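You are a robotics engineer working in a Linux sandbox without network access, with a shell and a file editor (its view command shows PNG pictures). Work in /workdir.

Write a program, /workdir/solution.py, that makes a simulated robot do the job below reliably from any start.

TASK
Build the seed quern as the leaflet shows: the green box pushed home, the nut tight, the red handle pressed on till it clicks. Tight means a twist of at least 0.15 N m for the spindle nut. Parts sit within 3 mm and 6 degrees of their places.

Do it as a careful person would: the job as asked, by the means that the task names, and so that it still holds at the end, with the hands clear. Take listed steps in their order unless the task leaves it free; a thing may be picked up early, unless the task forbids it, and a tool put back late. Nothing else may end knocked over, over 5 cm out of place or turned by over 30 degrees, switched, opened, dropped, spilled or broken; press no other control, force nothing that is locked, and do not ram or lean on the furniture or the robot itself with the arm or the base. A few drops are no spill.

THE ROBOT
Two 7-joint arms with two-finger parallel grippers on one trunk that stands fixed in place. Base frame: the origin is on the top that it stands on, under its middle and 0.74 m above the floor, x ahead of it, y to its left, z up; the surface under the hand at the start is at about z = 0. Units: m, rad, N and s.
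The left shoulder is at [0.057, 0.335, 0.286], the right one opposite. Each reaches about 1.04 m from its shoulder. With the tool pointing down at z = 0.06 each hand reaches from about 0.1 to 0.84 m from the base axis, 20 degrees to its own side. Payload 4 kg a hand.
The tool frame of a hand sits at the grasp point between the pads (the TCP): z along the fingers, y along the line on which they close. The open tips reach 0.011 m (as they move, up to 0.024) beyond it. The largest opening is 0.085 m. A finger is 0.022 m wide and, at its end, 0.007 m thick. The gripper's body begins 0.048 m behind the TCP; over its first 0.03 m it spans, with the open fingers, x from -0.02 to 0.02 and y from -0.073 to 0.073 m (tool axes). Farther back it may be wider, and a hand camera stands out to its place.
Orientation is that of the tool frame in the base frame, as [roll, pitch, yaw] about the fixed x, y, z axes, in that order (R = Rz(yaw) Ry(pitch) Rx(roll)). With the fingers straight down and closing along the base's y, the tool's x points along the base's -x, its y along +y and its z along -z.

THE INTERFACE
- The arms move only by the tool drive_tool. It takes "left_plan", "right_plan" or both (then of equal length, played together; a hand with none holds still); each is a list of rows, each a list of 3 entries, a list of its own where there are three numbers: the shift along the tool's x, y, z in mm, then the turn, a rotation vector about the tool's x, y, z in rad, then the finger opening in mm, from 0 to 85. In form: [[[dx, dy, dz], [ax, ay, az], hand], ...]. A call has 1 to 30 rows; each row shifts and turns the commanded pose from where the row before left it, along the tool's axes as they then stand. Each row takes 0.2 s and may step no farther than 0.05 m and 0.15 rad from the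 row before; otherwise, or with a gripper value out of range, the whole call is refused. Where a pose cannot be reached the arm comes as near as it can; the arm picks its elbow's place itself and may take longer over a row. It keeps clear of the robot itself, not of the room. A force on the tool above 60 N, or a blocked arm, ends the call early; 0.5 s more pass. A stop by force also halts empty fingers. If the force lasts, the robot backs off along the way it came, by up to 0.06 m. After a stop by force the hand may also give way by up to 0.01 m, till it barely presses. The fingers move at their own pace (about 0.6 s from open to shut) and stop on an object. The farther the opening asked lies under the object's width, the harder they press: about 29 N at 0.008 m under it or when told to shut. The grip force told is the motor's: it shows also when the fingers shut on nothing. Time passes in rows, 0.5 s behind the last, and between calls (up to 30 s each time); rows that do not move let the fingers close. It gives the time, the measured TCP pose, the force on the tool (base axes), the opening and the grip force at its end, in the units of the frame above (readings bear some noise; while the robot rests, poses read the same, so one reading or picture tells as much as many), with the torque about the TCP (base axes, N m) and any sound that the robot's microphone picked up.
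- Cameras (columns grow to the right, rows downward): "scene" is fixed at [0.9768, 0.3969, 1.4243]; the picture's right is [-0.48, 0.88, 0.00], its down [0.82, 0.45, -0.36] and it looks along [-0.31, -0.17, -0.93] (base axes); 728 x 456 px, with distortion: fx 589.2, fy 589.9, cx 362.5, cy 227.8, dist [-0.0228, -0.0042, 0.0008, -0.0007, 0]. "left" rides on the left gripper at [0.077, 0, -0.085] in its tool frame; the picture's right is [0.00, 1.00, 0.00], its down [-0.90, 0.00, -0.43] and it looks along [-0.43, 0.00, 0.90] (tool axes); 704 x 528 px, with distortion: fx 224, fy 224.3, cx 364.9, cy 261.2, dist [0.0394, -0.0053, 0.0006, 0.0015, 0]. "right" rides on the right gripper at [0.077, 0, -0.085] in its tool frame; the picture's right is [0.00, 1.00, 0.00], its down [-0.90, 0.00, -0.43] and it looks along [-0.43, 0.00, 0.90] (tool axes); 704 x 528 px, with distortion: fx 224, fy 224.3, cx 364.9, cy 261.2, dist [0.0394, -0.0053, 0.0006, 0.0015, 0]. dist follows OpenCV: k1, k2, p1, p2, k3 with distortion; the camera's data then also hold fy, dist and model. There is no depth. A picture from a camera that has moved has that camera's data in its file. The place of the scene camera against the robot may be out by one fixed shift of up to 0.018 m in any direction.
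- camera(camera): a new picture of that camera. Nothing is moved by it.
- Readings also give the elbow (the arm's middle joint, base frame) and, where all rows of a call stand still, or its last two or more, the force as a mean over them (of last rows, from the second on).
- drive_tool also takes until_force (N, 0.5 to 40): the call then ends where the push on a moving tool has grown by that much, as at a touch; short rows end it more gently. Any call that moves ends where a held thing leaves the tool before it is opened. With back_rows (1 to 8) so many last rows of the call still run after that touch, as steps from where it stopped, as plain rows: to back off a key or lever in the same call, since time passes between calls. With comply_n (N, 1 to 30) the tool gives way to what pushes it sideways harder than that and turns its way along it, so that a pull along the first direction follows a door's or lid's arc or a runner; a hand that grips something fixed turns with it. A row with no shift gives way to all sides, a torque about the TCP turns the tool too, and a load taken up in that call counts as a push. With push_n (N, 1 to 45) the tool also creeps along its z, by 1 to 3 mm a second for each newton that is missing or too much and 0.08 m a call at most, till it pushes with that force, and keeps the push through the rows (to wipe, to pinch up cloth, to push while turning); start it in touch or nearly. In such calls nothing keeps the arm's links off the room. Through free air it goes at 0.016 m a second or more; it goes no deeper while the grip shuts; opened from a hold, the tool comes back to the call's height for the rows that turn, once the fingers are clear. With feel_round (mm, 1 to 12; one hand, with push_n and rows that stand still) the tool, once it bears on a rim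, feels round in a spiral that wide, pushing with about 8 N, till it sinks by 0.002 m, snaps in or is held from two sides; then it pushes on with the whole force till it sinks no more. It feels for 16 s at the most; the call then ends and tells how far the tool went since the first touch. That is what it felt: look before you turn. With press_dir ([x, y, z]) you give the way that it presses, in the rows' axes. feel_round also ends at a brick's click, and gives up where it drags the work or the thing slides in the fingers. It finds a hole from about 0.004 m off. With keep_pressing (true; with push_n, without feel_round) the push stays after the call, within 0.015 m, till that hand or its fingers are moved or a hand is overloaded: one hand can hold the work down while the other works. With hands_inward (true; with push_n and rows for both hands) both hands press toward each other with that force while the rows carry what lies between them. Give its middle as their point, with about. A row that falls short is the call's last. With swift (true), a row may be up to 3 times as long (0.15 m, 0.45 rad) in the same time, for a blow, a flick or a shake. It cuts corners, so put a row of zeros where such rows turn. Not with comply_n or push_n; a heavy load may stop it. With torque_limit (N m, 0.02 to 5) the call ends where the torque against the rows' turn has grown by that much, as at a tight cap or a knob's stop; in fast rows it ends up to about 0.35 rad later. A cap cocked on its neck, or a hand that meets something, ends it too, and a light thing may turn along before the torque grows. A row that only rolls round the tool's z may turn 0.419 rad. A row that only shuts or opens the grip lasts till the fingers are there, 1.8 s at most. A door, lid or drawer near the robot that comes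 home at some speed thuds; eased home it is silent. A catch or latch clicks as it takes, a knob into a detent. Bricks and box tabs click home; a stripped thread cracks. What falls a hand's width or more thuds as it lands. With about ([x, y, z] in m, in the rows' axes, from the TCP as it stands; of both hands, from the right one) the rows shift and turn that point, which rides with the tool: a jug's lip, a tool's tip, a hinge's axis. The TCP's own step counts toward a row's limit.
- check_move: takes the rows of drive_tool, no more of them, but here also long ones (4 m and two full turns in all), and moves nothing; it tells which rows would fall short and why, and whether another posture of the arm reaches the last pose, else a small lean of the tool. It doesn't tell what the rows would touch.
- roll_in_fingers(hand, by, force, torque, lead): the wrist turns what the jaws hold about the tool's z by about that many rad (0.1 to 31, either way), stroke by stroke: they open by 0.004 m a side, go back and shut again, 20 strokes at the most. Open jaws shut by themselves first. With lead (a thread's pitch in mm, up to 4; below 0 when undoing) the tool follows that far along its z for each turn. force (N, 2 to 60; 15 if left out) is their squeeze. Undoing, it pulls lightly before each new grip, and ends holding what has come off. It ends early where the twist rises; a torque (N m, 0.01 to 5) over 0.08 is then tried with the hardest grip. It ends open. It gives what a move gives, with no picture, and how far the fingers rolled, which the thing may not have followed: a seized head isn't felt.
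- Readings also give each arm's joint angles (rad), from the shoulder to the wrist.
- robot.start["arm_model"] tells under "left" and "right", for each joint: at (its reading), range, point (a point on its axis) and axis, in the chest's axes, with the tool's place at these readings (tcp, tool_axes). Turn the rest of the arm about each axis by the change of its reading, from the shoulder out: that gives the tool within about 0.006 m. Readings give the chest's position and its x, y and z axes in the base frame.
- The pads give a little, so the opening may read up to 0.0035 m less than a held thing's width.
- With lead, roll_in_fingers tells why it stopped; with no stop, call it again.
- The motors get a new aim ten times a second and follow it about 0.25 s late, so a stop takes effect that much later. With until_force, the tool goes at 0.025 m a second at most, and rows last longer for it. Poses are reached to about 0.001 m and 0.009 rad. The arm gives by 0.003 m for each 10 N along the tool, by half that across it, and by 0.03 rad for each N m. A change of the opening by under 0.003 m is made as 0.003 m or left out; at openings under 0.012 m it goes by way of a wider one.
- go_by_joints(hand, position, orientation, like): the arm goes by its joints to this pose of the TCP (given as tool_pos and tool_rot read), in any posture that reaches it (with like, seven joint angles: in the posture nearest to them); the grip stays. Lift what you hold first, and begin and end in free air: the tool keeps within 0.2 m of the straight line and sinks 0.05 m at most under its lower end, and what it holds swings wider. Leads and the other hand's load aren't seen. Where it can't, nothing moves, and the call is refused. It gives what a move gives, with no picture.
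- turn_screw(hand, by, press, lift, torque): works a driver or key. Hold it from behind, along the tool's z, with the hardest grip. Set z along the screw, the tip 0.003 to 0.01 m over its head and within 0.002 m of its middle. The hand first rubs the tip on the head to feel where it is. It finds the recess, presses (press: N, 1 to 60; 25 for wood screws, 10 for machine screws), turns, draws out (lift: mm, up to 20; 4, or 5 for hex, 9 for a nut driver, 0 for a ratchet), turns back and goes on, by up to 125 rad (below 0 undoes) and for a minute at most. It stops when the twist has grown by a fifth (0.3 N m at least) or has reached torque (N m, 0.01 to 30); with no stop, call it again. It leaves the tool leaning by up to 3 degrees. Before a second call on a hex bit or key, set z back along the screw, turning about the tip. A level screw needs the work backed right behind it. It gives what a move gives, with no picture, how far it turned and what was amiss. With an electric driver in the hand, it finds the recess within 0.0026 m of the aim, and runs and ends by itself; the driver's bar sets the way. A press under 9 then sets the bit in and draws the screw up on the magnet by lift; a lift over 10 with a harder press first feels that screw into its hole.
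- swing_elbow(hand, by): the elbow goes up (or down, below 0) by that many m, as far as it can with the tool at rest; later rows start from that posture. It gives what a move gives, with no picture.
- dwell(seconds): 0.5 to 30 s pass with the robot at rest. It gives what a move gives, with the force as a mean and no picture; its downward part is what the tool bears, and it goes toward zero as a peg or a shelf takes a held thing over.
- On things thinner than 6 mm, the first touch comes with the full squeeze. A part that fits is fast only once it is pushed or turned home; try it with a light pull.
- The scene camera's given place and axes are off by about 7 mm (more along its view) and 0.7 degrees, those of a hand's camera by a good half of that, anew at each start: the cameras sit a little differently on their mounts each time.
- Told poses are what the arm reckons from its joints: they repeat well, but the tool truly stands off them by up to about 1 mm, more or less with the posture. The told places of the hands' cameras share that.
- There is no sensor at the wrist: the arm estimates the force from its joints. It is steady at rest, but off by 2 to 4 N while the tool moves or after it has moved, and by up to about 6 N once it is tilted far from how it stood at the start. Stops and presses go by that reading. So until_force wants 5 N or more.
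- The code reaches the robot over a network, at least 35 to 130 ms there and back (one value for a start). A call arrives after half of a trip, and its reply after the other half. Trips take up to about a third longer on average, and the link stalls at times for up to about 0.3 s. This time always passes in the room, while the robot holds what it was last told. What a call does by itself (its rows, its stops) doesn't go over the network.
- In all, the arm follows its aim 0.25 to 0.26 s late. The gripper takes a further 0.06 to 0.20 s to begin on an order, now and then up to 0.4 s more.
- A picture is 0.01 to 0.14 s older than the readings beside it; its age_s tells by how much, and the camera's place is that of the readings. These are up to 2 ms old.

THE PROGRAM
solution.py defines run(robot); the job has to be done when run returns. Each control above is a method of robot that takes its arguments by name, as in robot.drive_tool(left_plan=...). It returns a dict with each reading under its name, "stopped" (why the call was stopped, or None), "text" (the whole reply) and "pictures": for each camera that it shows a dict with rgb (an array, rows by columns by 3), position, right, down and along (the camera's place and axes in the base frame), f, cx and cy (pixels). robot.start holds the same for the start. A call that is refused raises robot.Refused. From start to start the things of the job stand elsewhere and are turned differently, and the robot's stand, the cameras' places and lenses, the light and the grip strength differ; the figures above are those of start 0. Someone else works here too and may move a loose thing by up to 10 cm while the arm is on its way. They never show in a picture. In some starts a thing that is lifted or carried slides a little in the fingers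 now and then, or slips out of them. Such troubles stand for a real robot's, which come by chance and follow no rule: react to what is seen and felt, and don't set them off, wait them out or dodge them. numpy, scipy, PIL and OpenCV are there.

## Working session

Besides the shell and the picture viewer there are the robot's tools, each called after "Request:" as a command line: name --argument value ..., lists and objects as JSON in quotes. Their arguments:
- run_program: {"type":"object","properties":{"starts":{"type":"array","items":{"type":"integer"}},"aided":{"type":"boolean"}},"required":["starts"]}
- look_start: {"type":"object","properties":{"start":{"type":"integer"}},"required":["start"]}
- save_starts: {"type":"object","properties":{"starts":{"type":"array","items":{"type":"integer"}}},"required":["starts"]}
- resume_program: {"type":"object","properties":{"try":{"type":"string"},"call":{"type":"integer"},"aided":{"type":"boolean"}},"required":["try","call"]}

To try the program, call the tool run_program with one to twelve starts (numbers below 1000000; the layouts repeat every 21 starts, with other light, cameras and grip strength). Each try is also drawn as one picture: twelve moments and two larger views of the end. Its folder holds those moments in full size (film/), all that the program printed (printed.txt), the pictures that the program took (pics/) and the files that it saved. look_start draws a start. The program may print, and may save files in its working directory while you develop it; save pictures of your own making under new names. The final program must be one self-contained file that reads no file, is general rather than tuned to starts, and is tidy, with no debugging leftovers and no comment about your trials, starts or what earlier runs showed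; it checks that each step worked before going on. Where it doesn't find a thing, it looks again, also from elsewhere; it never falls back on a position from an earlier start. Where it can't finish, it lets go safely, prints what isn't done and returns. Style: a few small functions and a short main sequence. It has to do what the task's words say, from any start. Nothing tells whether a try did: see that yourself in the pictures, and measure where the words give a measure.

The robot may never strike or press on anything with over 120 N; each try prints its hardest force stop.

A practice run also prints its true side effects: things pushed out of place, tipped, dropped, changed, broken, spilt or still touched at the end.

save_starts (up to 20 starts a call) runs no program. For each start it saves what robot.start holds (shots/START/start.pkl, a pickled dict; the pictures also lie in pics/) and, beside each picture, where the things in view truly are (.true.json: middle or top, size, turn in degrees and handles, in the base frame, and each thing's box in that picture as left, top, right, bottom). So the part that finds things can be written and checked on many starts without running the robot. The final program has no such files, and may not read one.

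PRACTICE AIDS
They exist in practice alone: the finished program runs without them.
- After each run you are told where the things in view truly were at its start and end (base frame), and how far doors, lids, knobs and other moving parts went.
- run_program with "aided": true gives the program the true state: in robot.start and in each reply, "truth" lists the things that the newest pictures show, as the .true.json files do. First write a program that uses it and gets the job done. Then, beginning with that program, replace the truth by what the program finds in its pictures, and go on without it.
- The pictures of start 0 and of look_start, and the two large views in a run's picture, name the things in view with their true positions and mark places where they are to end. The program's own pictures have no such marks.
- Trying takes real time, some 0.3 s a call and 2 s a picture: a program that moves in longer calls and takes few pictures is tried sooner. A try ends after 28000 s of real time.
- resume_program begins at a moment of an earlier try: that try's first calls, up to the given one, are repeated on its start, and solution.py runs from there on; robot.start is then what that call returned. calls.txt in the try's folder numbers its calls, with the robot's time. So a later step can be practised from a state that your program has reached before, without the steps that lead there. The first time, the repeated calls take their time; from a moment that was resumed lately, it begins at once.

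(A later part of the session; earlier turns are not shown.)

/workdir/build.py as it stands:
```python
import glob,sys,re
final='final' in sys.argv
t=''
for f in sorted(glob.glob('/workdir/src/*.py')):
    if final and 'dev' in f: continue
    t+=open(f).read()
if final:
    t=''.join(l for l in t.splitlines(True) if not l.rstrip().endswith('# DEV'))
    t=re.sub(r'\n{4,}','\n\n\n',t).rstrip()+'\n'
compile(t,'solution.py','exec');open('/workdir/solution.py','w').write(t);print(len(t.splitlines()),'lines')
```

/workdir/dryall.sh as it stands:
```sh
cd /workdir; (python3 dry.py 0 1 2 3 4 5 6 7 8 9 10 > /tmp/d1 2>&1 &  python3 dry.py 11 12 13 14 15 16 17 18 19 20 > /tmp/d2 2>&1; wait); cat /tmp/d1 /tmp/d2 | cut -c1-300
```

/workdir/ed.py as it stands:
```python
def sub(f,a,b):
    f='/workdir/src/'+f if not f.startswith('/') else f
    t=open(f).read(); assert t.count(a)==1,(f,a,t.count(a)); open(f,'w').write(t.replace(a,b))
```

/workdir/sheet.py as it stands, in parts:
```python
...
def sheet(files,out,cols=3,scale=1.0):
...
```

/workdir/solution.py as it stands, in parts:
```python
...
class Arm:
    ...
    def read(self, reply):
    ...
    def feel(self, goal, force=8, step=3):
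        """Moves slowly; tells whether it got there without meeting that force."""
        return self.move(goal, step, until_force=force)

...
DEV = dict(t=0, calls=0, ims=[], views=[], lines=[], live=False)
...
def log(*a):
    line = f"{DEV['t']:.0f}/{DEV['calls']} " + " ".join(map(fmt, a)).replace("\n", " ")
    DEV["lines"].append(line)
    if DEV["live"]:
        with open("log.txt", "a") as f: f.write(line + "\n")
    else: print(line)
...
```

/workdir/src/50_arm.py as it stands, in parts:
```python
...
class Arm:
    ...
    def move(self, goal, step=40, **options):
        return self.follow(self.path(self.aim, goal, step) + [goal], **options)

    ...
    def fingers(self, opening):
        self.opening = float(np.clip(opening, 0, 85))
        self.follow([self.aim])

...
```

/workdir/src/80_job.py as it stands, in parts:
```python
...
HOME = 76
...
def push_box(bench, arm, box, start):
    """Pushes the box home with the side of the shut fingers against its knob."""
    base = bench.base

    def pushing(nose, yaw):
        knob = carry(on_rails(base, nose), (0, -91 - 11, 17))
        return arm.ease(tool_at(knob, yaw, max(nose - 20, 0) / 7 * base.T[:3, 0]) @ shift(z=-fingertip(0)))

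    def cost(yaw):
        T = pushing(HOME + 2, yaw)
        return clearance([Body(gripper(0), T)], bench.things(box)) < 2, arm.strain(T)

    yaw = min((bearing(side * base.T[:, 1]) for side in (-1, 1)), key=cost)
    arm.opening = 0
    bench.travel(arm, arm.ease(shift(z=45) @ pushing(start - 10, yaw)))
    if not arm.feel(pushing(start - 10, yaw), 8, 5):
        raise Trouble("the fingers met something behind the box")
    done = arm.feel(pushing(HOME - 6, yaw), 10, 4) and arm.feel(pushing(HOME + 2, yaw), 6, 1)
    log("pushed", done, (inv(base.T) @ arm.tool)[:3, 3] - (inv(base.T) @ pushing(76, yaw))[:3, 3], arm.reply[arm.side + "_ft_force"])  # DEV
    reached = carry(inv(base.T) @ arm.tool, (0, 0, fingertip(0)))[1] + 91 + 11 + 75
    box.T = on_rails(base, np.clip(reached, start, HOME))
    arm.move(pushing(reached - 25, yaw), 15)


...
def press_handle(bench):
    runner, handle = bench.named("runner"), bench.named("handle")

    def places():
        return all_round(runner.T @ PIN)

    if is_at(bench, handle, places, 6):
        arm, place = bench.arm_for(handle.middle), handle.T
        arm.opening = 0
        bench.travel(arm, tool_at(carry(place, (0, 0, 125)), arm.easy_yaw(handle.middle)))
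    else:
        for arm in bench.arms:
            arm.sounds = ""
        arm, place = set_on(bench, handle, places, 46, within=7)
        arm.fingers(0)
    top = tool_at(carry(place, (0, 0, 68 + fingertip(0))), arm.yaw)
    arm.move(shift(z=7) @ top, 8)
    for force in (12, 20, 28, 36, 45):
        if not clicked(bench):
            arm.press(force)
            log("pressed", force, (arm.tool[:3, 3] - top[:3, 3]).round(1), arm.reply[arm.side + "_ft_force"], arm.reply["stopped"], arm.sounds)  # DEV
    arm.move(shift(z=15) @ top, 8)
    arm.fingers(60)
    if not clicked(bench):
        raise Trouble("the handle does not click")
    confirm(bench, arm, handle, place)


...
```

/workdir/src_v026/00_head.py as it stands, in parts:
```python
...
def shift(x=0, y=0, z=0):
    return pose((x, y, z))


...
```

```bash
cd /workdir && python3 - <<'E'
from ed import sub
sub('80_job.py', "    arm.move(shift(z=15) @ top, 8)\n    arm.fingers(60)", "    arm.move(shift(z=22) @ top, 8)\n    arm.fingers(60)")
E
python3 build.py && time sh dryall.sh
```

```text
1860 lines
The quern is built.
== 0 t 510 cpu 20 tw 130 parked ['handle'] []
The quern is built.
== 1 t 485 cpu 17 tw 130 parked [] []
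The quern is built.
== 2 t 541 cpu 27 tw 130 parked ['handle', 'nut'] []
The quern is built.
== 3 t 549 cpu 21 tw 131 parked ['bed'] []
The quern is built.
== 4 t 491 cpu 27 tw 129 parked [] []
The quern is built.
== 5 t 522 cpu 23 tw 131 parked ['nut'] []
The quern is built.
== 6 t 467 cpu 19 tw 130 parked [] []
The quern is built.
== 7 t 510 cpu 18 tw 131 parked [] []
The quern is built.
== 8 t 477 cpu 16 tw 140 parked [] []
The quern is built.
== 9 t 559 cpu 23 tw 130 parked ['handle', 'nut'] []
The quern is built.
== 10 t 474 cpu 17 tw 130 parked [] []
The quern is built.
== 11 t 482 cpu 19 tw 130 parked [] []
The quern is built.
== 12 t 529 cpu 24 tw 130 parked ['handle'] []
The quern is built.
== 13 t 511 cpu 19 tw 130 parked ['handle'] []
The quern is built.
== 14 t 471 cpu 17 tw 148 parked [] []
The quern is built.
== 15 t 485 cpu 18 tw 130 parked [] []
The quern is built.
== 16 t 484 cpu 16 tw 130 parked [] []
The quern is built.
== 17 t 513 cpu 18 tw 162 parked [] []
The quern is built.
== 18 t 498 cpu 17 tw 130 parked ['nut'] []
The quern is built.
== 19 t 490 cpu 16 tw 164 parked [] []
The quern is built.
== 20 t 569 cpu 23 tw 131 parked ['handle'] []
real	3m50.269s
user	6m54.083s
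sys	0m0.265s
```

```bash
cd /workdir && python3 build.py final && python3 - <<'E'
import ast,re,collections
s=open('solution.py').read()
t=ast.parse(s)
names=collections.Counter(re.findall(r'[A-Za-z_][A-Za-z_0-9]*',s))
for n in ast.walk(t):
    if isinstance(n,(ast.FunctionDef,ast.ClassDef)) and names[n.name]<2: print('unused',n.name)
    if isinstance(n,(ast.Import,ast.ImportFrom)):
        for a in n.names:
            if names[a.asname or a.name]<2: print('unused import',a.name)
for n in t.body:
    if isinstance(n,ast.Assign):
        for x in n.targets:
            if isinstance(x,ast.Name) and names[x.id]<2: print('unused const',x.id)
# locals assigned but never read
for f in ast.walk(t):
    if isinstance(f,ast.FunctionDef):
        st={x.id for x in ast.walk(f) if isinstance(x,ast.Name) and isinstance(x.ctx,ast.Store)}
        ld={x.id for x in ast.walk(f) if isinstance(x,ast.Name) and isinstance(x.ctx,ast.Load)}
        for v in st-ld-{'_'}: print('unread',f.name,v)
        for a in f.args.args:
            if a.arg not in ld and a.arg!='self': print('unused arg',f.name,a.arg)
print(re.findall(r'\b(?:log|show|note_view|note_search|DEV|dev_start|open|pickle)\(',s), 'DEV' in s)
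print(max(map(len,s.splitlines())), sum(len(l)>130 for l in s.splitlines()))
E
grep -n "#" solution.py | grep -v -- "-----" | cut -c1-170; python3 -m pyflakes solution.py 2>&1 | head
```

```text
1756 lines
unused run
unread push_box done
unused arg edges eye
['log(', 'log(', 'log(', 'log('] False
130 0
253:RUNWAY = Shape(Block((-45, 50), (-270, -85), (0, 150)))  # where the box passes on its way into the base
254:FENCE = Shape(Block((520, 530), (-300, 300), (0, 170)))  # keeps the hands off the counter beyond the board's left end
257:# Ways to take each part, the best first: the point between the pads, the width there, how far the fingertips
258:# go past that point, and the part's axis along which the fingers close (None: across its z axis).
308:FINE = 100  # images are kept as small whole numbers, in steps of one part in this many
474:# Hue, saturation and brightness (logarithmic, against the grey board), each with its spread.
1134:    roll = 2 if part.name == "hopper" else 0.2  # held by its rim, the hopper can also tip toward a finger
1479:# The box's way in, as arguments of on_rails: one corner comes down between the rails first and is laid against its rail.
1483:# Twists to ask for, roll by roll; the lesser ones are for fingers that slip before they reach the first.
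python3.13: No module named pyflakes
```

```bash
cd /workdir && python3 - <<'E'
from ed import sub
sub('80_job.py', """    done = arm.feel(pushing(HOME - 6, yaw), 10, 4) and arm.feel(pushing(HOME + 2, yaw), 6, 1)
    log("pushed", done, (inv""", """    if arm.feel(pushing(HOME - 6, yaw), 10, 4):
        arm.feel(pushing(HOME + 2, yaw), 6, 1)
    log("pushed", (inv""")
E
python3 build.py final && grep -n "log(" solution.py | cut -c1-140; cp solution.py final_v028.py; rm -rf src_v028; cp -r src src_v028; free -g | head -2; df -h /workdir | tail -1
```

```text
1757 lines
506:    logs, ground = np.log(np.float32(view.rgb) / FINE + 4), grid_at(BOARD_TOP)[::2, ::2]
508:    seen = seen[(np.ptp(seen, axis=1) < 0.25) & (seen[:, 1] > np.log(50)) & (seen[:, 1] < np.log(150))]
509:    grey = np.median(seen, axis=0) if len(seen) > 100 else np.log([100, 100, 100])
               total        used        free      shared  buff/cache   available
Mem:               3           0           3           0           0           3
/dev/vda        252G  6.5G   75G   8% /
```

Request:
run_program --starts '[112,113,114,115,116,117,118,119,120,121,122,123]'

```text
start 112: the program ran to its end; ended at 820 s after 364 calls; force stops 0; side effects: none; picture: runs/028_start112/film.png
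truly, at the start (base frame, m): quern base middle [0.452, -0.007, 0.026], turned 89.0 degrees; pillar middle [0.325, 0.033, 0.045], turned -94.0 degrees; pillar middle [0.614, 0.031, 0.045], turned 77.0 degrees; pillar middle [0.588, -0.475, 0.011], turned 170.0 degrees; pillar middle [0.636, -0.407, 0.045], turned -91.0 degrees; meal scoop box middle [0.417, 0.154, 0.026], turned 89.0 degrees; quern deck middle [0.435, -0.277, 0.047], turned 133.0 degrees; bed stone middle [0.357, 0.359, 0.036], turned 24.0 degrees; runner stone middle [0.512, 0.324, 0.027], turned 103.0 degrees; hopper middle [0.61, 0.148, 0.031], turned -156.0 degrees; spindle nut middle [0.31, -0.025, 0.016], turned -81.0 degrees; turning handle middle [0.627, -0.025, 0.018], turned -152.0 degrees; seed quern parts board middle [0.472, -0.007, 0.011], turned 89.0 degrees; seed quern leaflet middle [0.164, 0.045, 0.133], turned 91.0 degrees
truly, at the end (base frame, m): quern base middle [0.452, -0.007, 0.026], turned 89.0 degrees; pillar middle [0.393, 0.069, 0.056], turned -82.0 degrees; pillar middle [0.391, -0.081, 0.056], turned 77.0 degrees; pillar middle [0.514, 0.068, 0.056], turned 26.0 degrees; pillar middle [0.511, -0.082, 0.056], turned -50.0 degrees; meal scoop box middle [0.459, -0.008, 0.048], turned 89.0 degrees; quern deck middle [0.452, -0.006, 0.119], turned 89.0 degrees; bed stone middle [0.452, -0.006, 0.119], turned -32.0 degrees; runner stone middle [0.453, -0.006, 0.129], turned 89.0 degrees; hopper middle [0.453, -0.006, 0.153], turned 172.0 degrees; spindle nut middle [0.452, -0.006, 0.152], turned -9.0 degrees; turning handle middle [0.454, 0.039, 0.165], turned 148.0 degrees; sponge middle [0.315, 0.655, 0.156]; coffee bean beaker middle [0.46, 0.75, 0.18], turned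 -90.0 degrees
The quern is built.

start 113: the program ran to its end; ended at 746 s after 313 calls; force stops 0; side effects: none; picture: runs/028_start113/film.png
truly, at the start (base frame, m): quern base middle [0.455, 0.056, 0.026], turned 89.0 degrees; pillar middle [0.611, -0.063, 0.045], turned 19.0 degrees; pillar middle [0.334, -0.021, 0.045], turned -177.0 degrees; pillar middle [0.524, -0.28, 0.045], turned -155.0 degrees; pillar middle [0.637, -0.251, 0.045], turned -129.0 degrees; meal scoop box middle [0.421, 0.216, 0.026], turned 89.0 degrees; quern deck middle [0.373, -0.169, 0.047], turned 90.0 degrees; bed stone middle [0.378, 0.364, 0.036], turned 99.0 degrees; runner stone middle [0.54, 0.334, 0.027], turned 89.0 degrees; hopper middle [0.583, 0.218, 0.031], turned 89.0 degrees; spindle nut middle [0.632, -0.356, 0.016], turned 30.0 degrees; turning handle middle [0.326, 0.275, 0.018], turned 152.0 degrees; seed quern parts board middle [0.475, 0.055, 0.011], turned 89.0 degrees; seed quern leaflet middle [0.171, -0.018, 0.133], turned 89.0 degrees
truly, at the end (base frame, m): quern base middle [0.455, 0.056, 0.026], turned 89.0 degrees; pillar middle [0.394, -0.017, 0.056], turned 34.0 degrees; pillar middle [0.397, 0.133, 0.056], turned -149.0 degrees; pillar middle [0.514, -0.02, 0.056], turned -130.0 degrees; pillar middle [0.517, 0.13, 0.056], turned -86.0 degrees; meal scoop box middle [0.462, 0.056, 0.048], turned 89.0 degrees; quern deck middle [0.455, 0.057, 0.119], turned 89.0 degrees; bed stone middle [0.455, 0.057, 0.119], turned 51.0 degrees; runner stone middle [0.456, 0.057, 0.129], turned 89.0 degrees; hopper middle [0.457, 0.057, 0.153], turned 67.0 degrees; spindle nut middle [0.455, 0.057, 0.152], turned 151.0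 degrees; turning handle middle [0.457, 0.102, 0.165], turned -106.0 degrees; sponge middle [0.315, 0.705, 0.156]; seed quern parts board middle [0.475, 0.055, 0.011], turned 89.0 degrees
The quern is built.

start 114: the program ran to its end; ended at 1020 s after 456 calls; force stops 0; side effects: none; picture: runs/028_start114/film.png
truly, at the start (base frame, m): quern base middle [0.465, 0.034, 0.026], turned 23.0 degrees; pillar middle [0.639, -0.359, 0.045], turned 143.0 degrees; pillar middle [0.69, -0.116, 0.036], turned -13.0 degrees; pillar middle [0.569, -0.365, 0.045], turned 159.0 degrees; pillar middle [0.587, -0.228, 0.045], turned -178.0 degrees; meal scoop box middle [0.453, 0.205, 0.026], turned 90.0 degrees; quern deck middle [0.455, -0.19, 0.047], turned 90.0 degrees; bed stone middle [0.391, 0.332, 0.036], turned -94.0 degrees; runner stone middle [0.591, 0.383, 0.027], turned 95.0 degrees; hopper middle [0.615, 0.21, 0.031], turned 90.0 degrees; spindle nut middle [0.684, -0.01, 0.014], turned 163.0 degrees; turning handle middle [0.628, 0.012, 0.018], turned 41.0 degrees; seed quern parts board middle [0.51, 0.045, 0.011], turned 90.0 degrees; seed quern leaflet middle [0.189, 0.01, 0.133], turned 83.0 degrees
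truly, at the end (base frame, m): quern base middle [0.465, 0.034, 0.026], turned 23.0 degrees; pillar middle [0.511, 0.118, 0.056], turned -166.0 degrees; pillar middle [0.42, -0.051, 0.056], turned 8.0 degrees; pillar middle [0.558, 0.008, 0.056], turned -164.0 degrees; pillar middle [0.373, 0.06, 0.056], turned -129.0 degrees; meal scoop box middle [0.468, 0.027, 0.048], turned 23.0 degrees; quern deck middle [0.465, 0.033, 0.119], turned -157.0 degrees; bed stone middle [0.465, 0.034, 0.119], turned -116.0 degrees; runner stone middle [0.465, 0.034, 0.129], turned 23.0 degrees; hopper middle [0.465, 0.034, 0.153], turned 69.0 degrees; spindle nut middle [0.465, 0.033, 0.152], turned -81.0 degrees; turning handle middle [0.506, 0.052, 0.165], turned 131.0 degrees; coffee bean beaker middle [0.51, 0.8, 0.18], turned -90.0 degrees; seed quern parts board middle [0.51, 0.045, 0.011], turned 90.0 degrees
Trouble: the bed stone slipped out of the fingers
The quern is built.

start 115: the program ran to its end; ended at 754 s after 314 calls; force stops 0; side effects: none; picture: runs/028_start115/film.png
truly, at the start (base frame, m): quern base middle [0.492, -0.019, 0.026], turned 89.0 degrees; pillar middle [0.526, -0.374, 0.045], turned -13.0 degrees; pillar middle [0.686, -0.293, 0.036], turned -83.0 degrees; pillar middle [0.456, -0.374, 0.045], turned -4.0 degrees; pillar middle [0.635, -0.415, 0.045], turned 56.0 degrees; meal scoop box middle [0.456, 0.142, 0.026], turned 89.0 degrees; quern deck middle [0.486, -0.26, 0.047], turned -1.0 degrees; bed stone middle [0.419, 0.262, 0.036], turned 89.0 degrees; runner stone middle [0.568, 0.332, 0.027], turned 19.0 degrees; hopper middle [0.681, 0.195, 0.031], turned 140.0 degrees; spindle nut middle [0.678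, 0.031, 0.016], turned -74.0 degrees; turning handle middle [0.676, 0.107, 0.018], turned -59.0 degrees; seed quern parts board middle [0.511, -0.019, 0.011], turned 89.0 degrees; seed quern leaflet middle [0.209, -0.017, 0.133], turned 93.0 degrees
truly, at the end (base frame, m): quern base middle [0.491, -0.019, 0.026], turned 89.0 degrees; pillar middle [0.433, 0.058, 0.056], turned 47.0 degrees; pillar middle [0.431, -0.093, 0.056], turned -52.0 degrees; pillar middle [0.551, -0.094, 0.056], turned 26.0 degrees; pillar middle [0.553, 0.056, 0.056], turned 99.0 degrees; meal scoop box middle [0.499, -0.018, 0.048], turned 89.0 degrees; quern deck middle [0.491, -0.018, 0.119], turned 89.0 degrees; bed stone middle [0.491, -0.018, 0.119], turned 57.0 degrees; runner stone middle [0.491, -0.018, 0.129], turned 89.0 degrees; hopper middle [0.492, -0.018, 0.153], turned 110.0 degrees; spindle nut middle [0.491, -0.018, 0.152], turned -16.0 degrees; turning handle middle [0.492, 0.027, 0.165], turned -153.0 degrees; sponge middle [0.365, 0.655, 0.156]
The quern is built.

start 116: the program ran to its end; ended at 1051 s after 464 calls; force stops 0; side effects: none; picture: runs/028_start116/film.png
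truly, at the start (base frame, m): quern base middle [0.49, 0.032, 0.026], turned 89.0 degrees; pillar middle [0.681, -0.329, 0.036], turned -141.0 degrees; pillar middle [0.668, -0.004, 0.045], turned 73.0 degrees; pillar middle [0.591, -0.243, 0.045], turned -108.0 degrees; pillar middle [0.604, -0.175, 0.045], turned -146.0 degrees; meal scoop box middle [0.473, 0.192, 0.026], turned 102.0 degrees; quern deck middle [0.451, -0.202, 0.047], turned 89.0 degrees; bed stone middle [0.4, 0.361, 0.036], turned 142.0 degrees; runner stone middle [0.586, 0.372, 0.027], turned 27.0 degrees; hopper middle [0.674, 0.179, 0.031], turned 81.0 degrees; spindle nut middle [0.662, -0.232, 0.016], turned 105.0 degrees; turning handle middle [0.677, 0.101, 0.018], turned 67.0 degrees; seed quern parts board middle [0.51, 0.032, 0.011], turned 89.0 degrees; seed quern leaflet middle [0.182, -0.014, 0.133], turned 93.0 degrees
truly, at the end (base frame, m): quern base middle [0.49, 0.034, 0.026], turned 90.0 degrees; pillar middle [0.551, 0.109, 0.056], turned -95.0 degrees; pillar middle [0.431, 0.109, 0.056], turned 75.0 degrees; pillar middle [0.55, -0.041, 0.056], turned -86.0 degrees; pillar middle [0.366, -0.013, 0.02], turned -137.0 degrees; meal scoop box middle [0.497, 0.033, 0.048], turned 90.0 degrees; quern deck middle [0.49, 0.035, 0.119], turned 90.0 degrees; bed stone middle [0.49, 0.035, 0.119], turned 102.0 degrees; runner stone middle [0.49, 0.036, 0.129], turned 90.0 degrees; hopper middle [0.491, 0.036, 0.153], turned 56.0 degrees; spindle nut middle [0.49, 0.035, 0.152], turned -128.0 degrees; turning handle middle [0.49, 0.081, 0.165], turned -118.0 degrees; sponge middle [0.365, 0.705, 0.156]; coffee bean beaker middle [0.51, 0.8, 0.18], turned -90.0 degrees
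Trouble: the deck slipped out of the fingers
Trouble: the nut slipped out of the fingers
Trouble: the nut slipped out of the fingers
The quern is built.

start 117: the program ran to its end; ended at 896 s after 376 calls; force stops 0; side effects: none; picture: runs/028_start117/film.png
truly, at the start (base frame, m): quern base middle [0.468, 0.052, 0.026], turned 46.0 degrees; pillar middle [0.595, -0.013, 0.045], turned -76.0 degrees; pillar middle [0.32, -0.341, 0.045], turned 81.0 degrees; pillar middle [0.284, -0.284, 0.045], turned 144.0 degrees; pillar middle [0.377, -0.123, 0.045], turned 130.0 degrees; meal scoop box middle [0.553, 0.193, 0.026], turned 46.0 degrees; quern deck middle [0.238, -0.083, 0.047], turned 41.0 degrees; bed stone middle [0.608, 0.338, 0.036], turned 62.0 degrees; runner stone middle [0.705, 0.223, 0.027], turned 44.0 degrees; hopper middle [0.798, 0.129, 0.031], turned -69.0 degrees; spindle nut middle [0.277, 0.062, 0.016], turned 41.0 degrees; turning handle middle [0.365, 0.107, 0.018], turned 36.0 degrees; seed quern parts board middle [0.482, 0.038, 0.011], turned 46.0 degrees; seed quern leaflet middle [0.225, 0.253, 0.133], turned 48.0 degrees
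truly, at the end (base frame, m): quern base middle [0.468, 0.052, 0.026], turned 46.0 degrees; pillar middle [0.372, 0.04, 0.056], turned -89.0 degrees; pillar middle [0.563, 0.065, 0.056], turned 123.0 degrees; pillar middle [0.459, -0.043, 0.056], turned 131.0 degrees; meal scoop box middle [0.473, 0.047, 0.048], turned 46.0 degrees; quern deck middle [0.467, 0.053, 0.119], turned 46.0 degrees; bed stone middle [0.467, 0.053, 0.119], turned 22.0 degrees; runner stone middle [0.467, 0.053, 0.129], turned 46.0 degrees; hopper middle [0.468, 0.052, 0.153], turned -92.0 degrees; spindle nut middle [0.467, 0.053, 0.152], turned 133.0 degrees; turning handle middle [0.499, 0.085, 0.165], turned -148.0 degrees; seed quern leaflet middle [0.225, 0.253, 0.133], turned 48.0 degrees
Trouble: the runner has been moved
The quern is built.

start 118: the program ran to its end; ended at 770 s after 336 calls; force stops 0; side effects: none; picture: runs/028_start118/film.png
truly, at the start (base frame, m): quern base middle [0.49, -0.055, 0.026], turned 90.0 degrees; pillar middle [0.561, -0.436, 0.045], turned 76.0 degrees; pillar middle [0.355, -0.153, 0.045], turned -119.0 degrees; pillar middle [0.667, -0.176, 0.045], turned -123.0 degrees; pillar middle [0.583, -0.27, 0.045], turned 106.0 degrees; meal scoop box middle [0.453, 0.105, 0.026], turned 90.0 degrees; quern deck middle [0.409, -0.372, 0.047], turned 1.0 degrees; bed stone middle [0.371, 0.313, 0.036], turned 18.0 degrees; runner stone middle [0.554, 0.259, 0.027], turned -1.0 degrees; hopper middle [0.671, 0.03, 0.031], turned -22.0 degrees; spindle nut middle [0.622, -0.094, 0.016], turned -132.0 degrees; turning handle middle [0.377, 0.03, 0.018], turned -117.0 degrees; seed quern parts board middle [0.51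, -0.055, 0.011], turned 90.0 degrees; seed quern leaflet middle [0.178, -0.023, 0.133], turned 83.0 degrees
truly, at the end (base frame, m): quern base middle [0.49, -0.055, 0.026], turned 90.0 degrees; pillar middle [0.551, 0.02, 0.056], turned 123.0 degrees; pillar middle [0.43, -0.129, 0.056], turned -118.0 degrees; pillar middle [0.43, 0.021, 0.056], turned -94.0 degrees; pillar middle [0.55, -0.13, 0.056], turned 121.0 degrees; meal scoop box middle [0.497, -0.055, 0.048], turned 91.0 degrees; quern deck middle [0.49, -0.054, 0.119], turned 90.0 degrees; bed stone middle [0.49, -0.054, 0.119], turned -29.0 degrees; runner stone middle [0.491, -0.054, 0.129], turned 90.0 degrees; hopper middle [0.491, -0.054, 0.153], turned -36.0 degrees; spindle nut middle [0.49, -0.054, 0.152], turned -38.0 degrees; turning handle middle [0.491, -0.009, 0.165], turned -121.0 degrees; sponge middle [0.365, 0.605, 0.156]; coffee bean beaker middle [0.51, 0.7, 0.18], turned -90.0 degrees; seed quern parts board middle [0.51, -0.055, 0.011], turned 90.0 degrees
The quern is built.

start 119: the program ran to its end; ended at 824 s after 361 calls; force stops 0; side effects: none; picture: runs/028_start119/film.png
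truly, at the start (base frame, m): quern base middle [0.486, 0.047, 0.026], turned 90.0 degrees; pillar middle [0.547, -0.172, 0.045], turned -67.0 degrees; pillar middle [0.381, -0.088, 0.045], turned 8.0 degrees; pillar middle [0.44, -0.147, 0.045], turned 137.0 degrees; pillar middle [0.657, -0.249, 0.045], turned -176.0 degrees; meal scoop box middle [0.45, 0.207, 0.026], turned 90.0 degrees; quern deck middle [0.491, -0.293, 0.047], turned 7.0 degrees; bed stone middle [0.404, 0.391, 0.036], turned -133.0 degrees; runner stone middle [0.567, 0.327, 0.027], turned 90.0 degrees; hopper middle [0.69, 0.228, 0.028], turned -25.0 degrees; spindle nut middle [0.671, 0.139, 0.016], turned 108.0 degrees; turning handle middle [0.652, 0.37, 0.018], turned 64.0 degrees; seed quern parts board middle [0.506, 0.047, 0.011], turned 90.0 degrees; seed quern leaflet middle [0.181, -0.02, 0.133], turned 93.0 degrees
truly, at the end (base frame, m): quern base middle [0.485, 0.048, 0.026], turned 90.0 degrees; pillar middle [0.545, -0.027, 0.056], turned -56.0 degrees; pillar middle [0.425, -0.027, 0.056], turned 9.0 degrees; pillar middle [0.425, 0.123, 0.056], turned 166.0 degrees; pillar middle [0.545, 0.124, 0.056], turned -131.0 degrees; meal scoop box middle [0.493, 0.047, 0.048], turned 90.0 degrees; quern deck middle [0.485, 0.048, 0.119], turned 90.0 degrees; bed stone middle [0.485, 0.048, 0.119], turned -178.0 degrees; runner stone middle [0.485, 0.048, 0.129], turned 92.0 degrees; hopper middle [0.486, 0.048, 0.153], turned -53.0 degrees; spindle nut middle [0.485, 0.048, 0.152], turned 147.0 degrees; turning handle middle [0.484, 0.093, 0.165], turned -148.0 degrees; sponge middle [0.365, 0.705, 0.156]; coffee bean beaker middle [0.51, 0.8, 0.18], turned -90.0 degrees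; seed quern parts board middle [0.506, 0.047, 0.011], turned 90.0 degrees
Trouble: the nut slipped out of the fingers
The quern is built.

start 120: the program ran to its end; ended at 978 s after 435 calls; force stops 0; side effects: none; picture: runs/028_start120/film.png
truly, at the start (base frame, m): quern base middle [0.484, 0.034, 0.026], turned 90.0 degrees; pillar middle [0.685, 0.216, 0.036], turned 175.0 degrees; pillar middle [0.666, -0.107, 0.045], turned 2.0 degrees; pillar middle [0.686, 0.062, 0.036], turned -94.0 degrees; pillar middle [0.669, -0.34, 0.045], turned -35.0 degrees; meal scoop box middle [0.447, 0.194, 0.026], turned 90.0 degrees; quern deck middle [0.45, -0.201, 0.047], turned 90.0 degrees; bed stone middle [0.417, 0.342, 0.036], turned -127.0 degrees; runner stone middle [0.592, 0.312, 0.027], turned -13.0 degrees; hopper middle [0.609, 0.199, 0.031], turned 90.0 degrees; spindle nut middle [0.533, -0.329, 0.016], turned 82.0 degrees; turning handle middle [0.625, 0.019, 0.018], turned -117.0 degrees; seed quern parts board middle [0.504, 0.034, 0.011], turned 90.0 degrees; seed quern leaflet middle [0.181, 0.054, 0.133], turned 95.0 degrees
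truly, at the end (base frame, m): quern base middle [0.485, 0.034, 0.026], turned 90.0 degrees; pillar middle [0.545, 0.109, 0.056], turned 158.0 degrees; pillar middle [0.425, -0.04, 0.056], turned 29.0 degrees; pillar middle [0.545, -0.041, 0.056], turned 4.0 degrees; meal scoop box middle [0.492, 0.034, 0.048], turned 90.0 degrees; quern deck middle [0.485, 0.035, 0.119], turned 90.0 degrees; bed stone middle [0.485, 0.035, 0.119], turned -174.0 degrees; runner stone middle [0.485, 0.036, 0.129], turned 90.0 degrees; hopper middle [0.486, 0.036, 0.153], turned 64.0 degrees; spindle nut middle [0.485, 0.035, 0.152], turned -166.0 degrees; turning handle middle [0.485, 0.081, 0.165], turned 165.0 degrees; sponge middle [0.365, 0.705, 0.156]; coffee bean beaker middle [0.51, 0.8, 0.18], turned -90.0 degrees
Trouble: the nut cannot be grasped
Trouble: the nut slipped out of the fingers
Trouble: the nut slipped out of the fingers
The quern is built.

start 121: the program ran to its end; ended at 735 s after 315 calls; force stops 0; side effects: none; picture: runs/028_start121/film.png
truly, at the start (base frame, m): quern base middle [0.49, -0.053, 0.026], turned 90.0 degrees; pillar middle [0.664, -0.234, 0.045], turned 112.0 degrees; pillar middle [0.686, -0.385, 0.036], turned 101.0 degrees; pillar middle [0.597, -0.462, 0.045], turned -48.0 degrees; pillar middle [0.402, -0.179, 0.045], turned 128.0 degrees; meal scoop box middle [0.455, 0.108, 0.026], turned 90.0 degrees; quern deck middle [0.459, -0.394, 0.047], turned 5.0 degrees; bed stone middle [0.409, 0.248, 0.036], turned 164.0 degrees; runner stone middle [0.565, 0.311, 0.027], turned 124.0 degrees; hopper middle [0.694, 0.066, 0.028], turned -66.0 degrees; spindle nut middle [0.626, -0.05, 0.016],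 turned 57.0 degrees; turning handle middle [0.664, 0.201, 0.018], turned 102.0 degrees; seed quern parts board middle [0.51, -0.053, 0.011], turned 90.0 degrees; seed quern leaflet middle [0.191, 0.018, 0.133], turned 81.0 degrees
truly, at the end (base frame, m): quern base middle [0.49, -0.053, 0.026], turned 89.0 degrees; pillar middle [0.431, 0.023, 0.056], turned 155.0 degrees; pillar middle [0.549, -0.129, 0.056], turned 132.0 degrees; pillar middle [0.551, 0.021, 0.056], turned 11.0 degrees; pillar middle [0.429, -0.127, 0.056], turned 127.0 degrees; meal scoop box middle [0.497, -0.053, 0.048], turned 90.0 degrees; quern deck middle [0.49, -0.053, 0.119], turned 89.0 degrees; bed stone middle [0.49, -0.052, 0.119], turned 129.0 degrees; runner stone middle [0.49, -0.052, 0.129], turned 89.0 degrees; hopper middle [0.49, -0.052, 0.153], turned -112.0 degrees; spindle nut middle [0.49, -0.053, 0.152], turned 147.0 degrees; turning handle middle [0.491, -0.007, 0.165], turned -120.0 degrees; coffee bean beaker middle [0.51, 0.7, 0.18], turned -90.0 degrees; seed quern parts board middle [0.51, -0.053, 0.011], turned 90.0 degrees
The quern is built.

start 122: the program ran to its end; ended at 914 s after 404 calls; force stops 0; side effects: none; picture: runs/028_start122/film.png
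truly, at the start (base frame, m): quern base middle [0.513, 0.018, 0.026], turned -91.0 degrees; pillar middle [0.57, -0.157, 0.045], turned 142.0 degrees; pillar middle [0.592, -0.215, 0.045], turned 75.0 degrees; pillar middle [0.685, -0.024, 0.036], turned -138.0 degrees; pillar middle [0.669, -0.412, 0.011], turned 4.0 degrees; meal scoop box middle [0.45, 0.212, 0.026], turned 90.0 degrees; quern deck middle [0.45, -0.234, 0.047], turned -98.0 degrees; bed stone middle [0.393, 0.355, 0.036], turned -148.0 degrees; runner stone middle [0.577, 0.419, 0.027], turned 39.0 degrees; hopper middle [0.599, 0.205, 0.031], turned 71.0 degrees; spindle nut middle [0.672, -0.069, 0.016], turned -173.0 degrees; turning handle middle [0.364, 0.088, 0.018], turned 169.0 degrees; seed quern parts board middle [0.508, 0.052, 0.011], turned 90.0 degrees; seed quern leaflet middle [0.194, 0.039, 0.133], turned 86.0 degrees
truly, at the end (base frame, m): quern base middle [0.513, 0.018, 0.026], turned -91.0 degrees; pillar middle [0.455, 0.094, 0.056], turned 175.0 degrees; pillar middle [0.573, -0.058, 0.056], turned 92.0 degrees; pillar middle [0.453, -0.056, 0.056], turned -134.0 degrees; pillar middle [0.575, 0.092, 0.056], turned -129.0 degrees; meal scoop box middle [0.506, 0.018, 0.048], turned -91.0 degrees; quern deck middle [0.514, 0.019, 0.119], turned -91.0 degrees; bed stone middle [0.513, 0.019, 0.119], turned 166.0 degrees; runner stone middle [0.513, 0.018, 0.129], turned -91.0 degrees; hopper middle [0.513, 0.018, 0.153], turned 53.0 degrees; spindle nut middle [0.514, 0.019, 0.152], turned -85.0 degrees; turning handle middle [0.512, -0.027, 0.165], turned -151.0 degrees; sponge middle [0.365, 0.705, 0.156]; seed quern parts board middle [0.508, 0.052, 0.011],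 turned 90.0 degrees
Trouble: the pillar has been moved
The quern is built.

start 123: the program ran to its end; ended at 749 s after 329 calls; force stops 0; side effects: none; picture: runs/028_start123/film.png
truly, at the start (base frame, m): quern base middle [0.44, 0.095, 0.026], turned 90.0 degrees; pillar middle [0.601, 0.054, 0.045], turned 22.0 degrees; pillar middle [0.637, -0.1, 0.036], turned -4.0 degrees; pillar middle [0.587, 0.103, 0.045], turned -104.0 degrees; pillar middle [0.542, -0.072, 0.045], turned 125.0 degrees; meal scoop box middle [0.376, 0.246, 0.026], turned 90.0 degrees; quern deck middle [0.392, -0.242, 0.047], turned 110.0 degrees; bed stone middle [0.337, 0.403, 0.036], turned 130.0 degrees; runner stone middle [0.544, 0.432, 0.027], turned -177.0 degrees; hopper middle [0.615, 0.272, 0.031], turned -139.0 degrees; spindle nut middle [0.317, 0.135, 0.016], turned 126.0 degrees; turning handle middle [0.617, 0.196, 0.018], turned -136.0 degrees; seed quern parts board middle [0.46, 0.095, 0.011], turned 90.0 degrees; seed quern leaflet middle [0.166, 0.015, 0.133], turned 89.0 degrees
truly, at the end (base frame, m): quern base middle [0.44, 0.096, 0.026], turned 91.0 degrees; pillar middle [0.38, 0.021, 0.056], turned 1.0 degrees; pillar middle [0.5, 0.021, 0.056], turned 12.0 degrees; pillar middle [0.5, 0.171, 0.056], turned 141.0 degrees; meal scoop box middle [0.447, 0.095, 0.048], turned 91.0 degrees; quern deck middle [0.44, 0.096, 0.119], turned 90.0 degrees; bed stone middle [0.44, 0.097, 0.119], turned 68.0 degrees; runner stone middle [0.441, 0.097, 0.129], turned 90.0 degrees; hopper middle [0.442, 0.097, 0.153], turned -166.0 degrees; spindle nut middle [0.44, 0.096, 0.152], turned -148.0 degrees; turning handle middle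 [0.441, 0.142, 0.165], turned -106.0 degrees; seed quern parts board middle [0.46, 0.095, 0.011], turned 90.0 degrees; sponge middle [0.315, 0.755, 0.156]
The quern is built.
```

View /workdir/runs/028_start116/film.png

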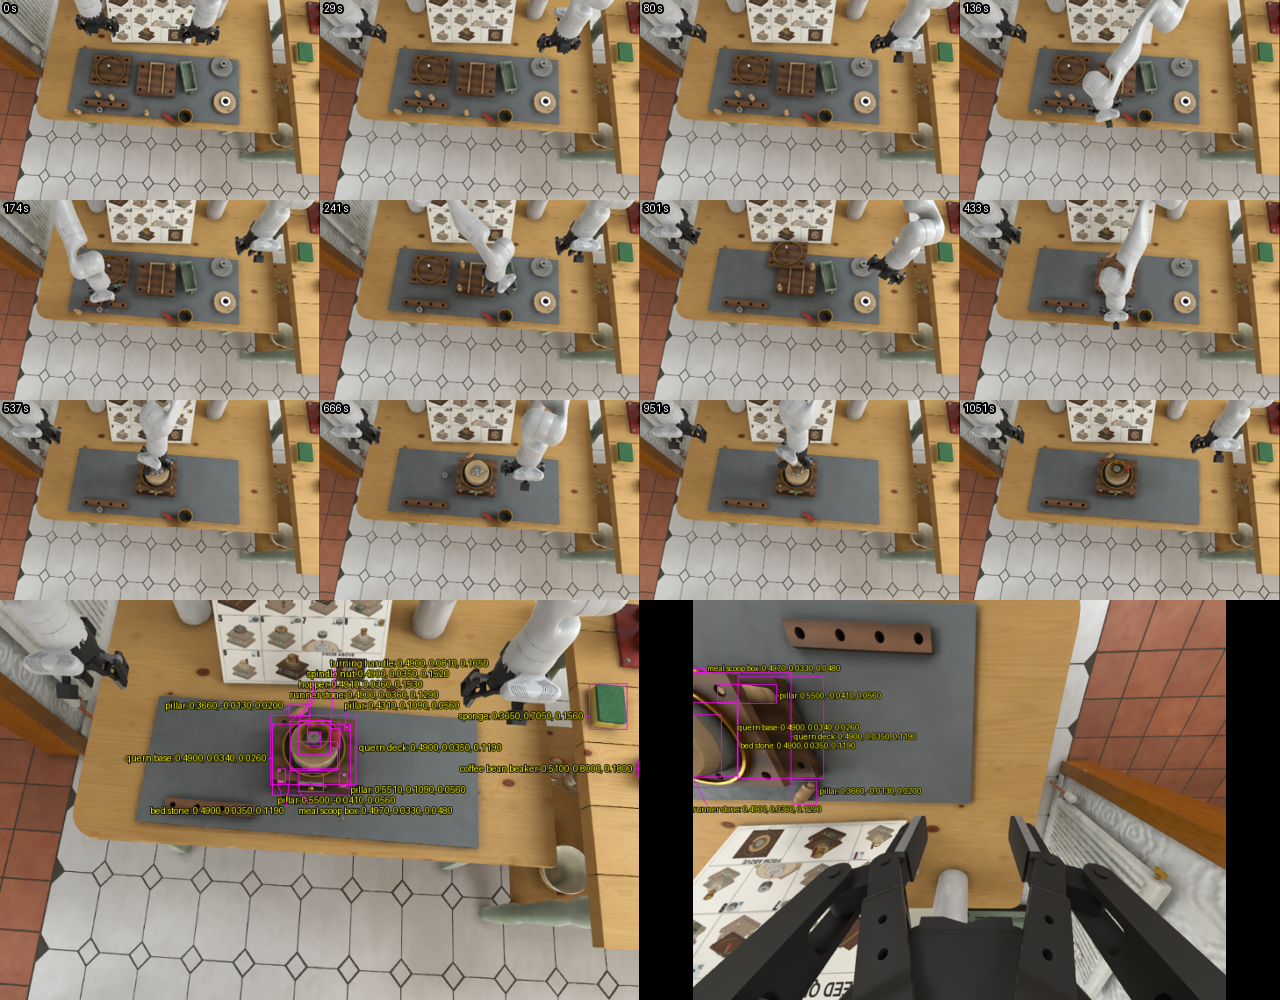

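```bash
cd /workdir && ls runs/028_start116 runs/028_start116/film && head -c 1500 runs/028_start116/calls.txt && ls runs/028_start116/pics | wc -l; cat sheet.py mktest.py off.py
```

```text
runs/028_start116:
calls.txt
film
film.png
pics
printed.txt
solution.py

runs/028_start116/film:
00_0s.png
01_29s.png
02_80s.png
03_136s.png
04_174s.png
05_241s.png
06_301s.png
07_433s.png
08_537s.png
09_666s.png
10_951s.png
11_1051s.png
1 7.8 s go_by_joints
2 15.4 s go_by_joints
3 18.8 s drive_tool
4 18.8 s camera
5 22.2 s drive_tool
6 22.3 s camera
7 25.6 s drive_tool
8 25.7 s camera
9 29.1 s drive_tool
10 29.1 s camera
11 34.7 s drive_tool
12 38.0 s drive_tool
13 38.1 s camera
14 41.5 s drive_tool
15 41.5 s camera
16 44.9 s drive_tool
17 45.0 s camera
18 48.3 s drive_tool
19 48.4 s camera
20 67.8 s drive_tool
21 68.6 s drive_tool
22 68.6 s camera
23 72.0 s drive_tool
24 72.0 s camera
25 75.4 s drive_tool
26 75.5 s camera
27 80.5 s drive_tool
28 83.4 s drive_tool
29 83.5 s camera
30 86.8 s drive_tool
31 86.9 s camera
32 90.3 s drive_tool
33 90.3 s camera
34 119.6 s drive_tool
35 122.2 s drive_tool
36 122.2 s camera
37 126.0 s drive_tool
38 126.0 s camera
39 132.2 s drive_tool
40 135.6 s drive_tool
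41 135.7 s camera
42 139.2 s drive_tool
43 139.3 s camera
44 142.3 s drive_tool
45 142.4 s camera
46 145.0 s drive_tool
47 146.2 s drive_tool
48 147.3 s drive_tool
49 147.4 s camera
50 152.1 s drive_tool
51 152.1 s camera
52 153.6 s drive_tool
53 154.7 s drive_tool
54 154.8 s camera
55 156.2 s drive_tool
56 158.1 s drive_tool
57 159.7 s drive_tool
58 161.1 s drive_tool
59 161.1 s camera
60 164.3 s drive_tool
61 166.9 s drive_tool
62 166.9 s camera
63 170.5 s drive_tool
64 170.6 s camera
65 173.6 s drive_tool
66 173.6 s camera
67 176.3 s drive_tool
68 177.5 s drive_tool
69 178.8 s drive_tool
70 178.9 s camera
71 182.7 s drive_tool
72 182.7 s camera
73 184.1 s drive_tool
74 185.2 s drive_tool
75 185.3 s camera
76 18316
import cv2,numpy as np,sys
def sheet(files,out,cols=3,scale=1.0):
    ims=[cv2.imread(f) if isinstance(f,str) else f for f in files]
    ims=[cv2.resize(i,None,fx=scale,fy=scale,interpolation=cv2.INTER_AREA if scale<1 else cv2.INTER_CUBIC) for i in ims]
    h=max(i.shape[0] for i in ims);w=max(i.shape[1] for i in ims)
    rows=(len(ims)+cols-1)//cols
    S=np.zeros((rows*h,cols*w,3),np.uint8)
    for k,i in enumerate(ims):
        r,c=divmod(k,cols);S[r*h:r*h+i.shape[0],c*w:c*w+i.shape[1]]=i
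    cv2.imwrite(out,S)
if __name__=='__main__':
    sheet(sys.argv[4:],sys.argv[1],int(sys.argv[2]),float(sys.argv[3]))
import pickle, sys, os
d,call,code=sys.argv[1],int(sys.argv[2]),sys.argv[3]
os.system('python3 build.py')
P=pickle.load(open(f'/workdir/runs/{d}/views.pkl','rb'))['views']
r=[x for x in P if x['call']==call][0]
M=[[x['mount'] for x in P if x['side']==s][-1].tolist() for s in('left','right')]
src=open('/workdir/solution.py').read()
src+=f'''
THINGS={[(k,T.tolist()) for k,T in r['things']]!r}
def run(robot):
    pic=robot.camera(camera="left")["pictures"]["left"]
    robot.start["pictures"]={{"left":pic,"right":pic}}
    robot=dev_start(robot); bench=Bench(robot); DEV["bench"]=bench
    for arm,M in zip(bench.arms,{M!r}): arm.mount=np.array(M)
    for k,T in THINGS:
        free=[p for p in bench.parts if p.name==k and p.T is None]
        if free: free[0].T=np.array(T); free[0].state="built"
    try:
        {code}
    except Trouble as t: print(t)
    finally: print(*DEV["lines"],sep="\\n")
'''
open('/workdir/solution.py','w').write(src)
# offline helpers: load the src modules and recorded surveys
import glob,pickle,types,sys,time
from sheet import sheet
for f in sorted(glob.glob('/workdir/src/*.py')): exec(compile(open(f).read(),f,'exec'),globals())
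def survey(n): return pickle.load(open(glob.glob(f'/workdir/runs/00[789]_start{n}/survey.pkl')[0],'rb'))
NAMES={'quern base':'base','pillar':'pillar','meal scoop box':'box','quern deck':'deck','bed stone':'bed stone','runner stone':'runner','hopper':'hopper','spindle nut':'nut','turning handle':'handle'}
NOM=pose((77,0,-85));NOM[:3,:3]=np.array([(0,1,0),(-.9028,0,-.43),(-.43,0,.9028)]).T
def views_of(D,mode='tool'):
    arms={s:types.SimpleNamespace(side=s,mount=NOM.copy(),gap=85,tool=None) for s in('left','right')};V=[]
    for l in D['log']:
        a=arms[l['side']];a.tool=l['tool'].copy();C=camera_pose(l['pic'])@inv(NOM)
        if mode=='cam': a.tool=C
        if mode=='mix': a.tool[:3,:3]=C[:3,:3]
        v=View(l['pic'],a);v.tag=l['tag'];v.ok=norm((inv(l['goal'])@l['tool'])[:3,3])<5 and norm(turn_of(inv(l['goal'])@l['tool']))<3;V.append(v)
    return arms,V
def ref_views(n):
    R=pickle.load(open('/workdir/ref.pkl','rb'))[n];D=survey(n);arms,V=views_of(D)
    for s in R['mounts']: arms[s].mount=R['mounts'][s]
    return [v for v in V if v.ok and v.arm.side in R['mounts']],[Body(SHAPES[k],T,k) for k,T in R['parts']],D
import json
def run_views(d):
    """views of a dev run, keyed by call; each has .things (name,T) and .held"""
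    P=pickle.load(open(f'/workdir/runs/{d}/views.pkl','rb'));out={}
    fs=sorted((f for f in glob.glob(f'/workdir/runs/{d}/pics/*.png') if not f.split('/')[-1].startswith('000')),key=lambda f:int(f.split('/')[-1].split('_')[0]))
    assert len(fs)==len(P['views']),(len(fs),len(P['views']))
    class L(dict):
        def __missing__(s,c):
            r,f=out[c];pic=json.load(open(f[:-4]+'.json'));pic['rgb']=cv2.imread(f)[...,::-1]
            v=View(pic,types.SimpleNamespace(side=r['side'],tool=r['tool'],gap=r['gap'],mount=r['mount']));v.call=c;v.file=f
            v.things=[Body(SHAPES.get(k) or (k=='fence' and FENCE) or Shape(*SHAPES['board'].pieces[1:]),T,k) for k,T in r['things']]
            v.held=r['held'] and Body(SHAPES[r['held'][0]],r['tool']@r['held'][1],r['held'][0]);s[c]=v;return v
    for r,f in zip(P['views'],fs): out[r['call']]=r,f
    l=L();l.calls=list(out);return l
def thing(v,name): return [t for t in v.things if t.name==name][0]
```

```bash
cd /workdir && d=runs/028_start116; awk '$2>262 && $2<400' $d/calls.txt | awk '{printf "%s:%s:%s ", $1,$2,substr($4,1,3)}'; echo; python3 - <<'E'
import glob
from sheet import sheet
d='runs/028_start116'
fs=sorted((f for f in glob.glob(d+'/pics/*.png') if not f.split('/')[-1].startswith('000')),key=lambda f:int(f.split('/')[-1].split('_')[0]))
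calls=[(int(l.split()[0]),float(l.split()[1])) for l in open(d+'/calls.txt') if 'camera' in l]
print(len(fs),len(calls))
import cv2
ims=[]
for f,(c,t) in zip(fs,calls):
    if 262<t<395:
        im=cv2.imread(f);cv2.putText(im,f"{c} {t:.0f}s",(5,40),0,1.3,(0,255,255),3);ims.append(im)
print(len(ims))
sheet(ims[:25],'v/s116.png',5,0.42)
E
```

```text
131:262.7:dri 132:262.7:cam 133:265.7:dri 134:265.8:cam 135:269.0:dri 136:270.2:dri 137:271.5:dri 138:271.6:cam 139:275.1:dri 140:276.3:dri 141:277.8:dri 142:280.8:dri 143:282.9:go_ 144:284.5:go_ 145:287.8:dri 146:287.9:cam 147:291.3:dri 148:291.3:cam 149:294.7:dri 150:294.7:cam 151:301.3:dri 152:303.1:dri 153:303.1:cam 154:308.7:dri 155:312.1:dri 156:312.1:cam 157:315.5:dri 158:315.6:cam 159:319.0:dri 160:319.0:cam 161:322.4:dri 162:322.4:cam 163:329.7:dri 164:330.9:dri 165:330.9:cam 166:334.7:dri 167:334.8:cam 168:338.6:dri 169:338.6:cam 170:365.9:dri 171:365.9:cam 172:369.5:dri 173:369.6:cam 174:372.4:dri 175:372.4:cam 176:376.0:dri 177:376.0:cam 178:379.1:dri 179:379.1:cam 180:382.3:dri 181:383.4:dri 182:384.6:dri 183:384.6:cam 184:388.1:dri 185:388.1:cam 186:389.7:dri 187:390.9:dri 188:390.9:cam 189:392.4:dri 190:394.3:dri 191:395.3:dri 192:396.6:dri 193:396.7:cam 
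155 155
22
```

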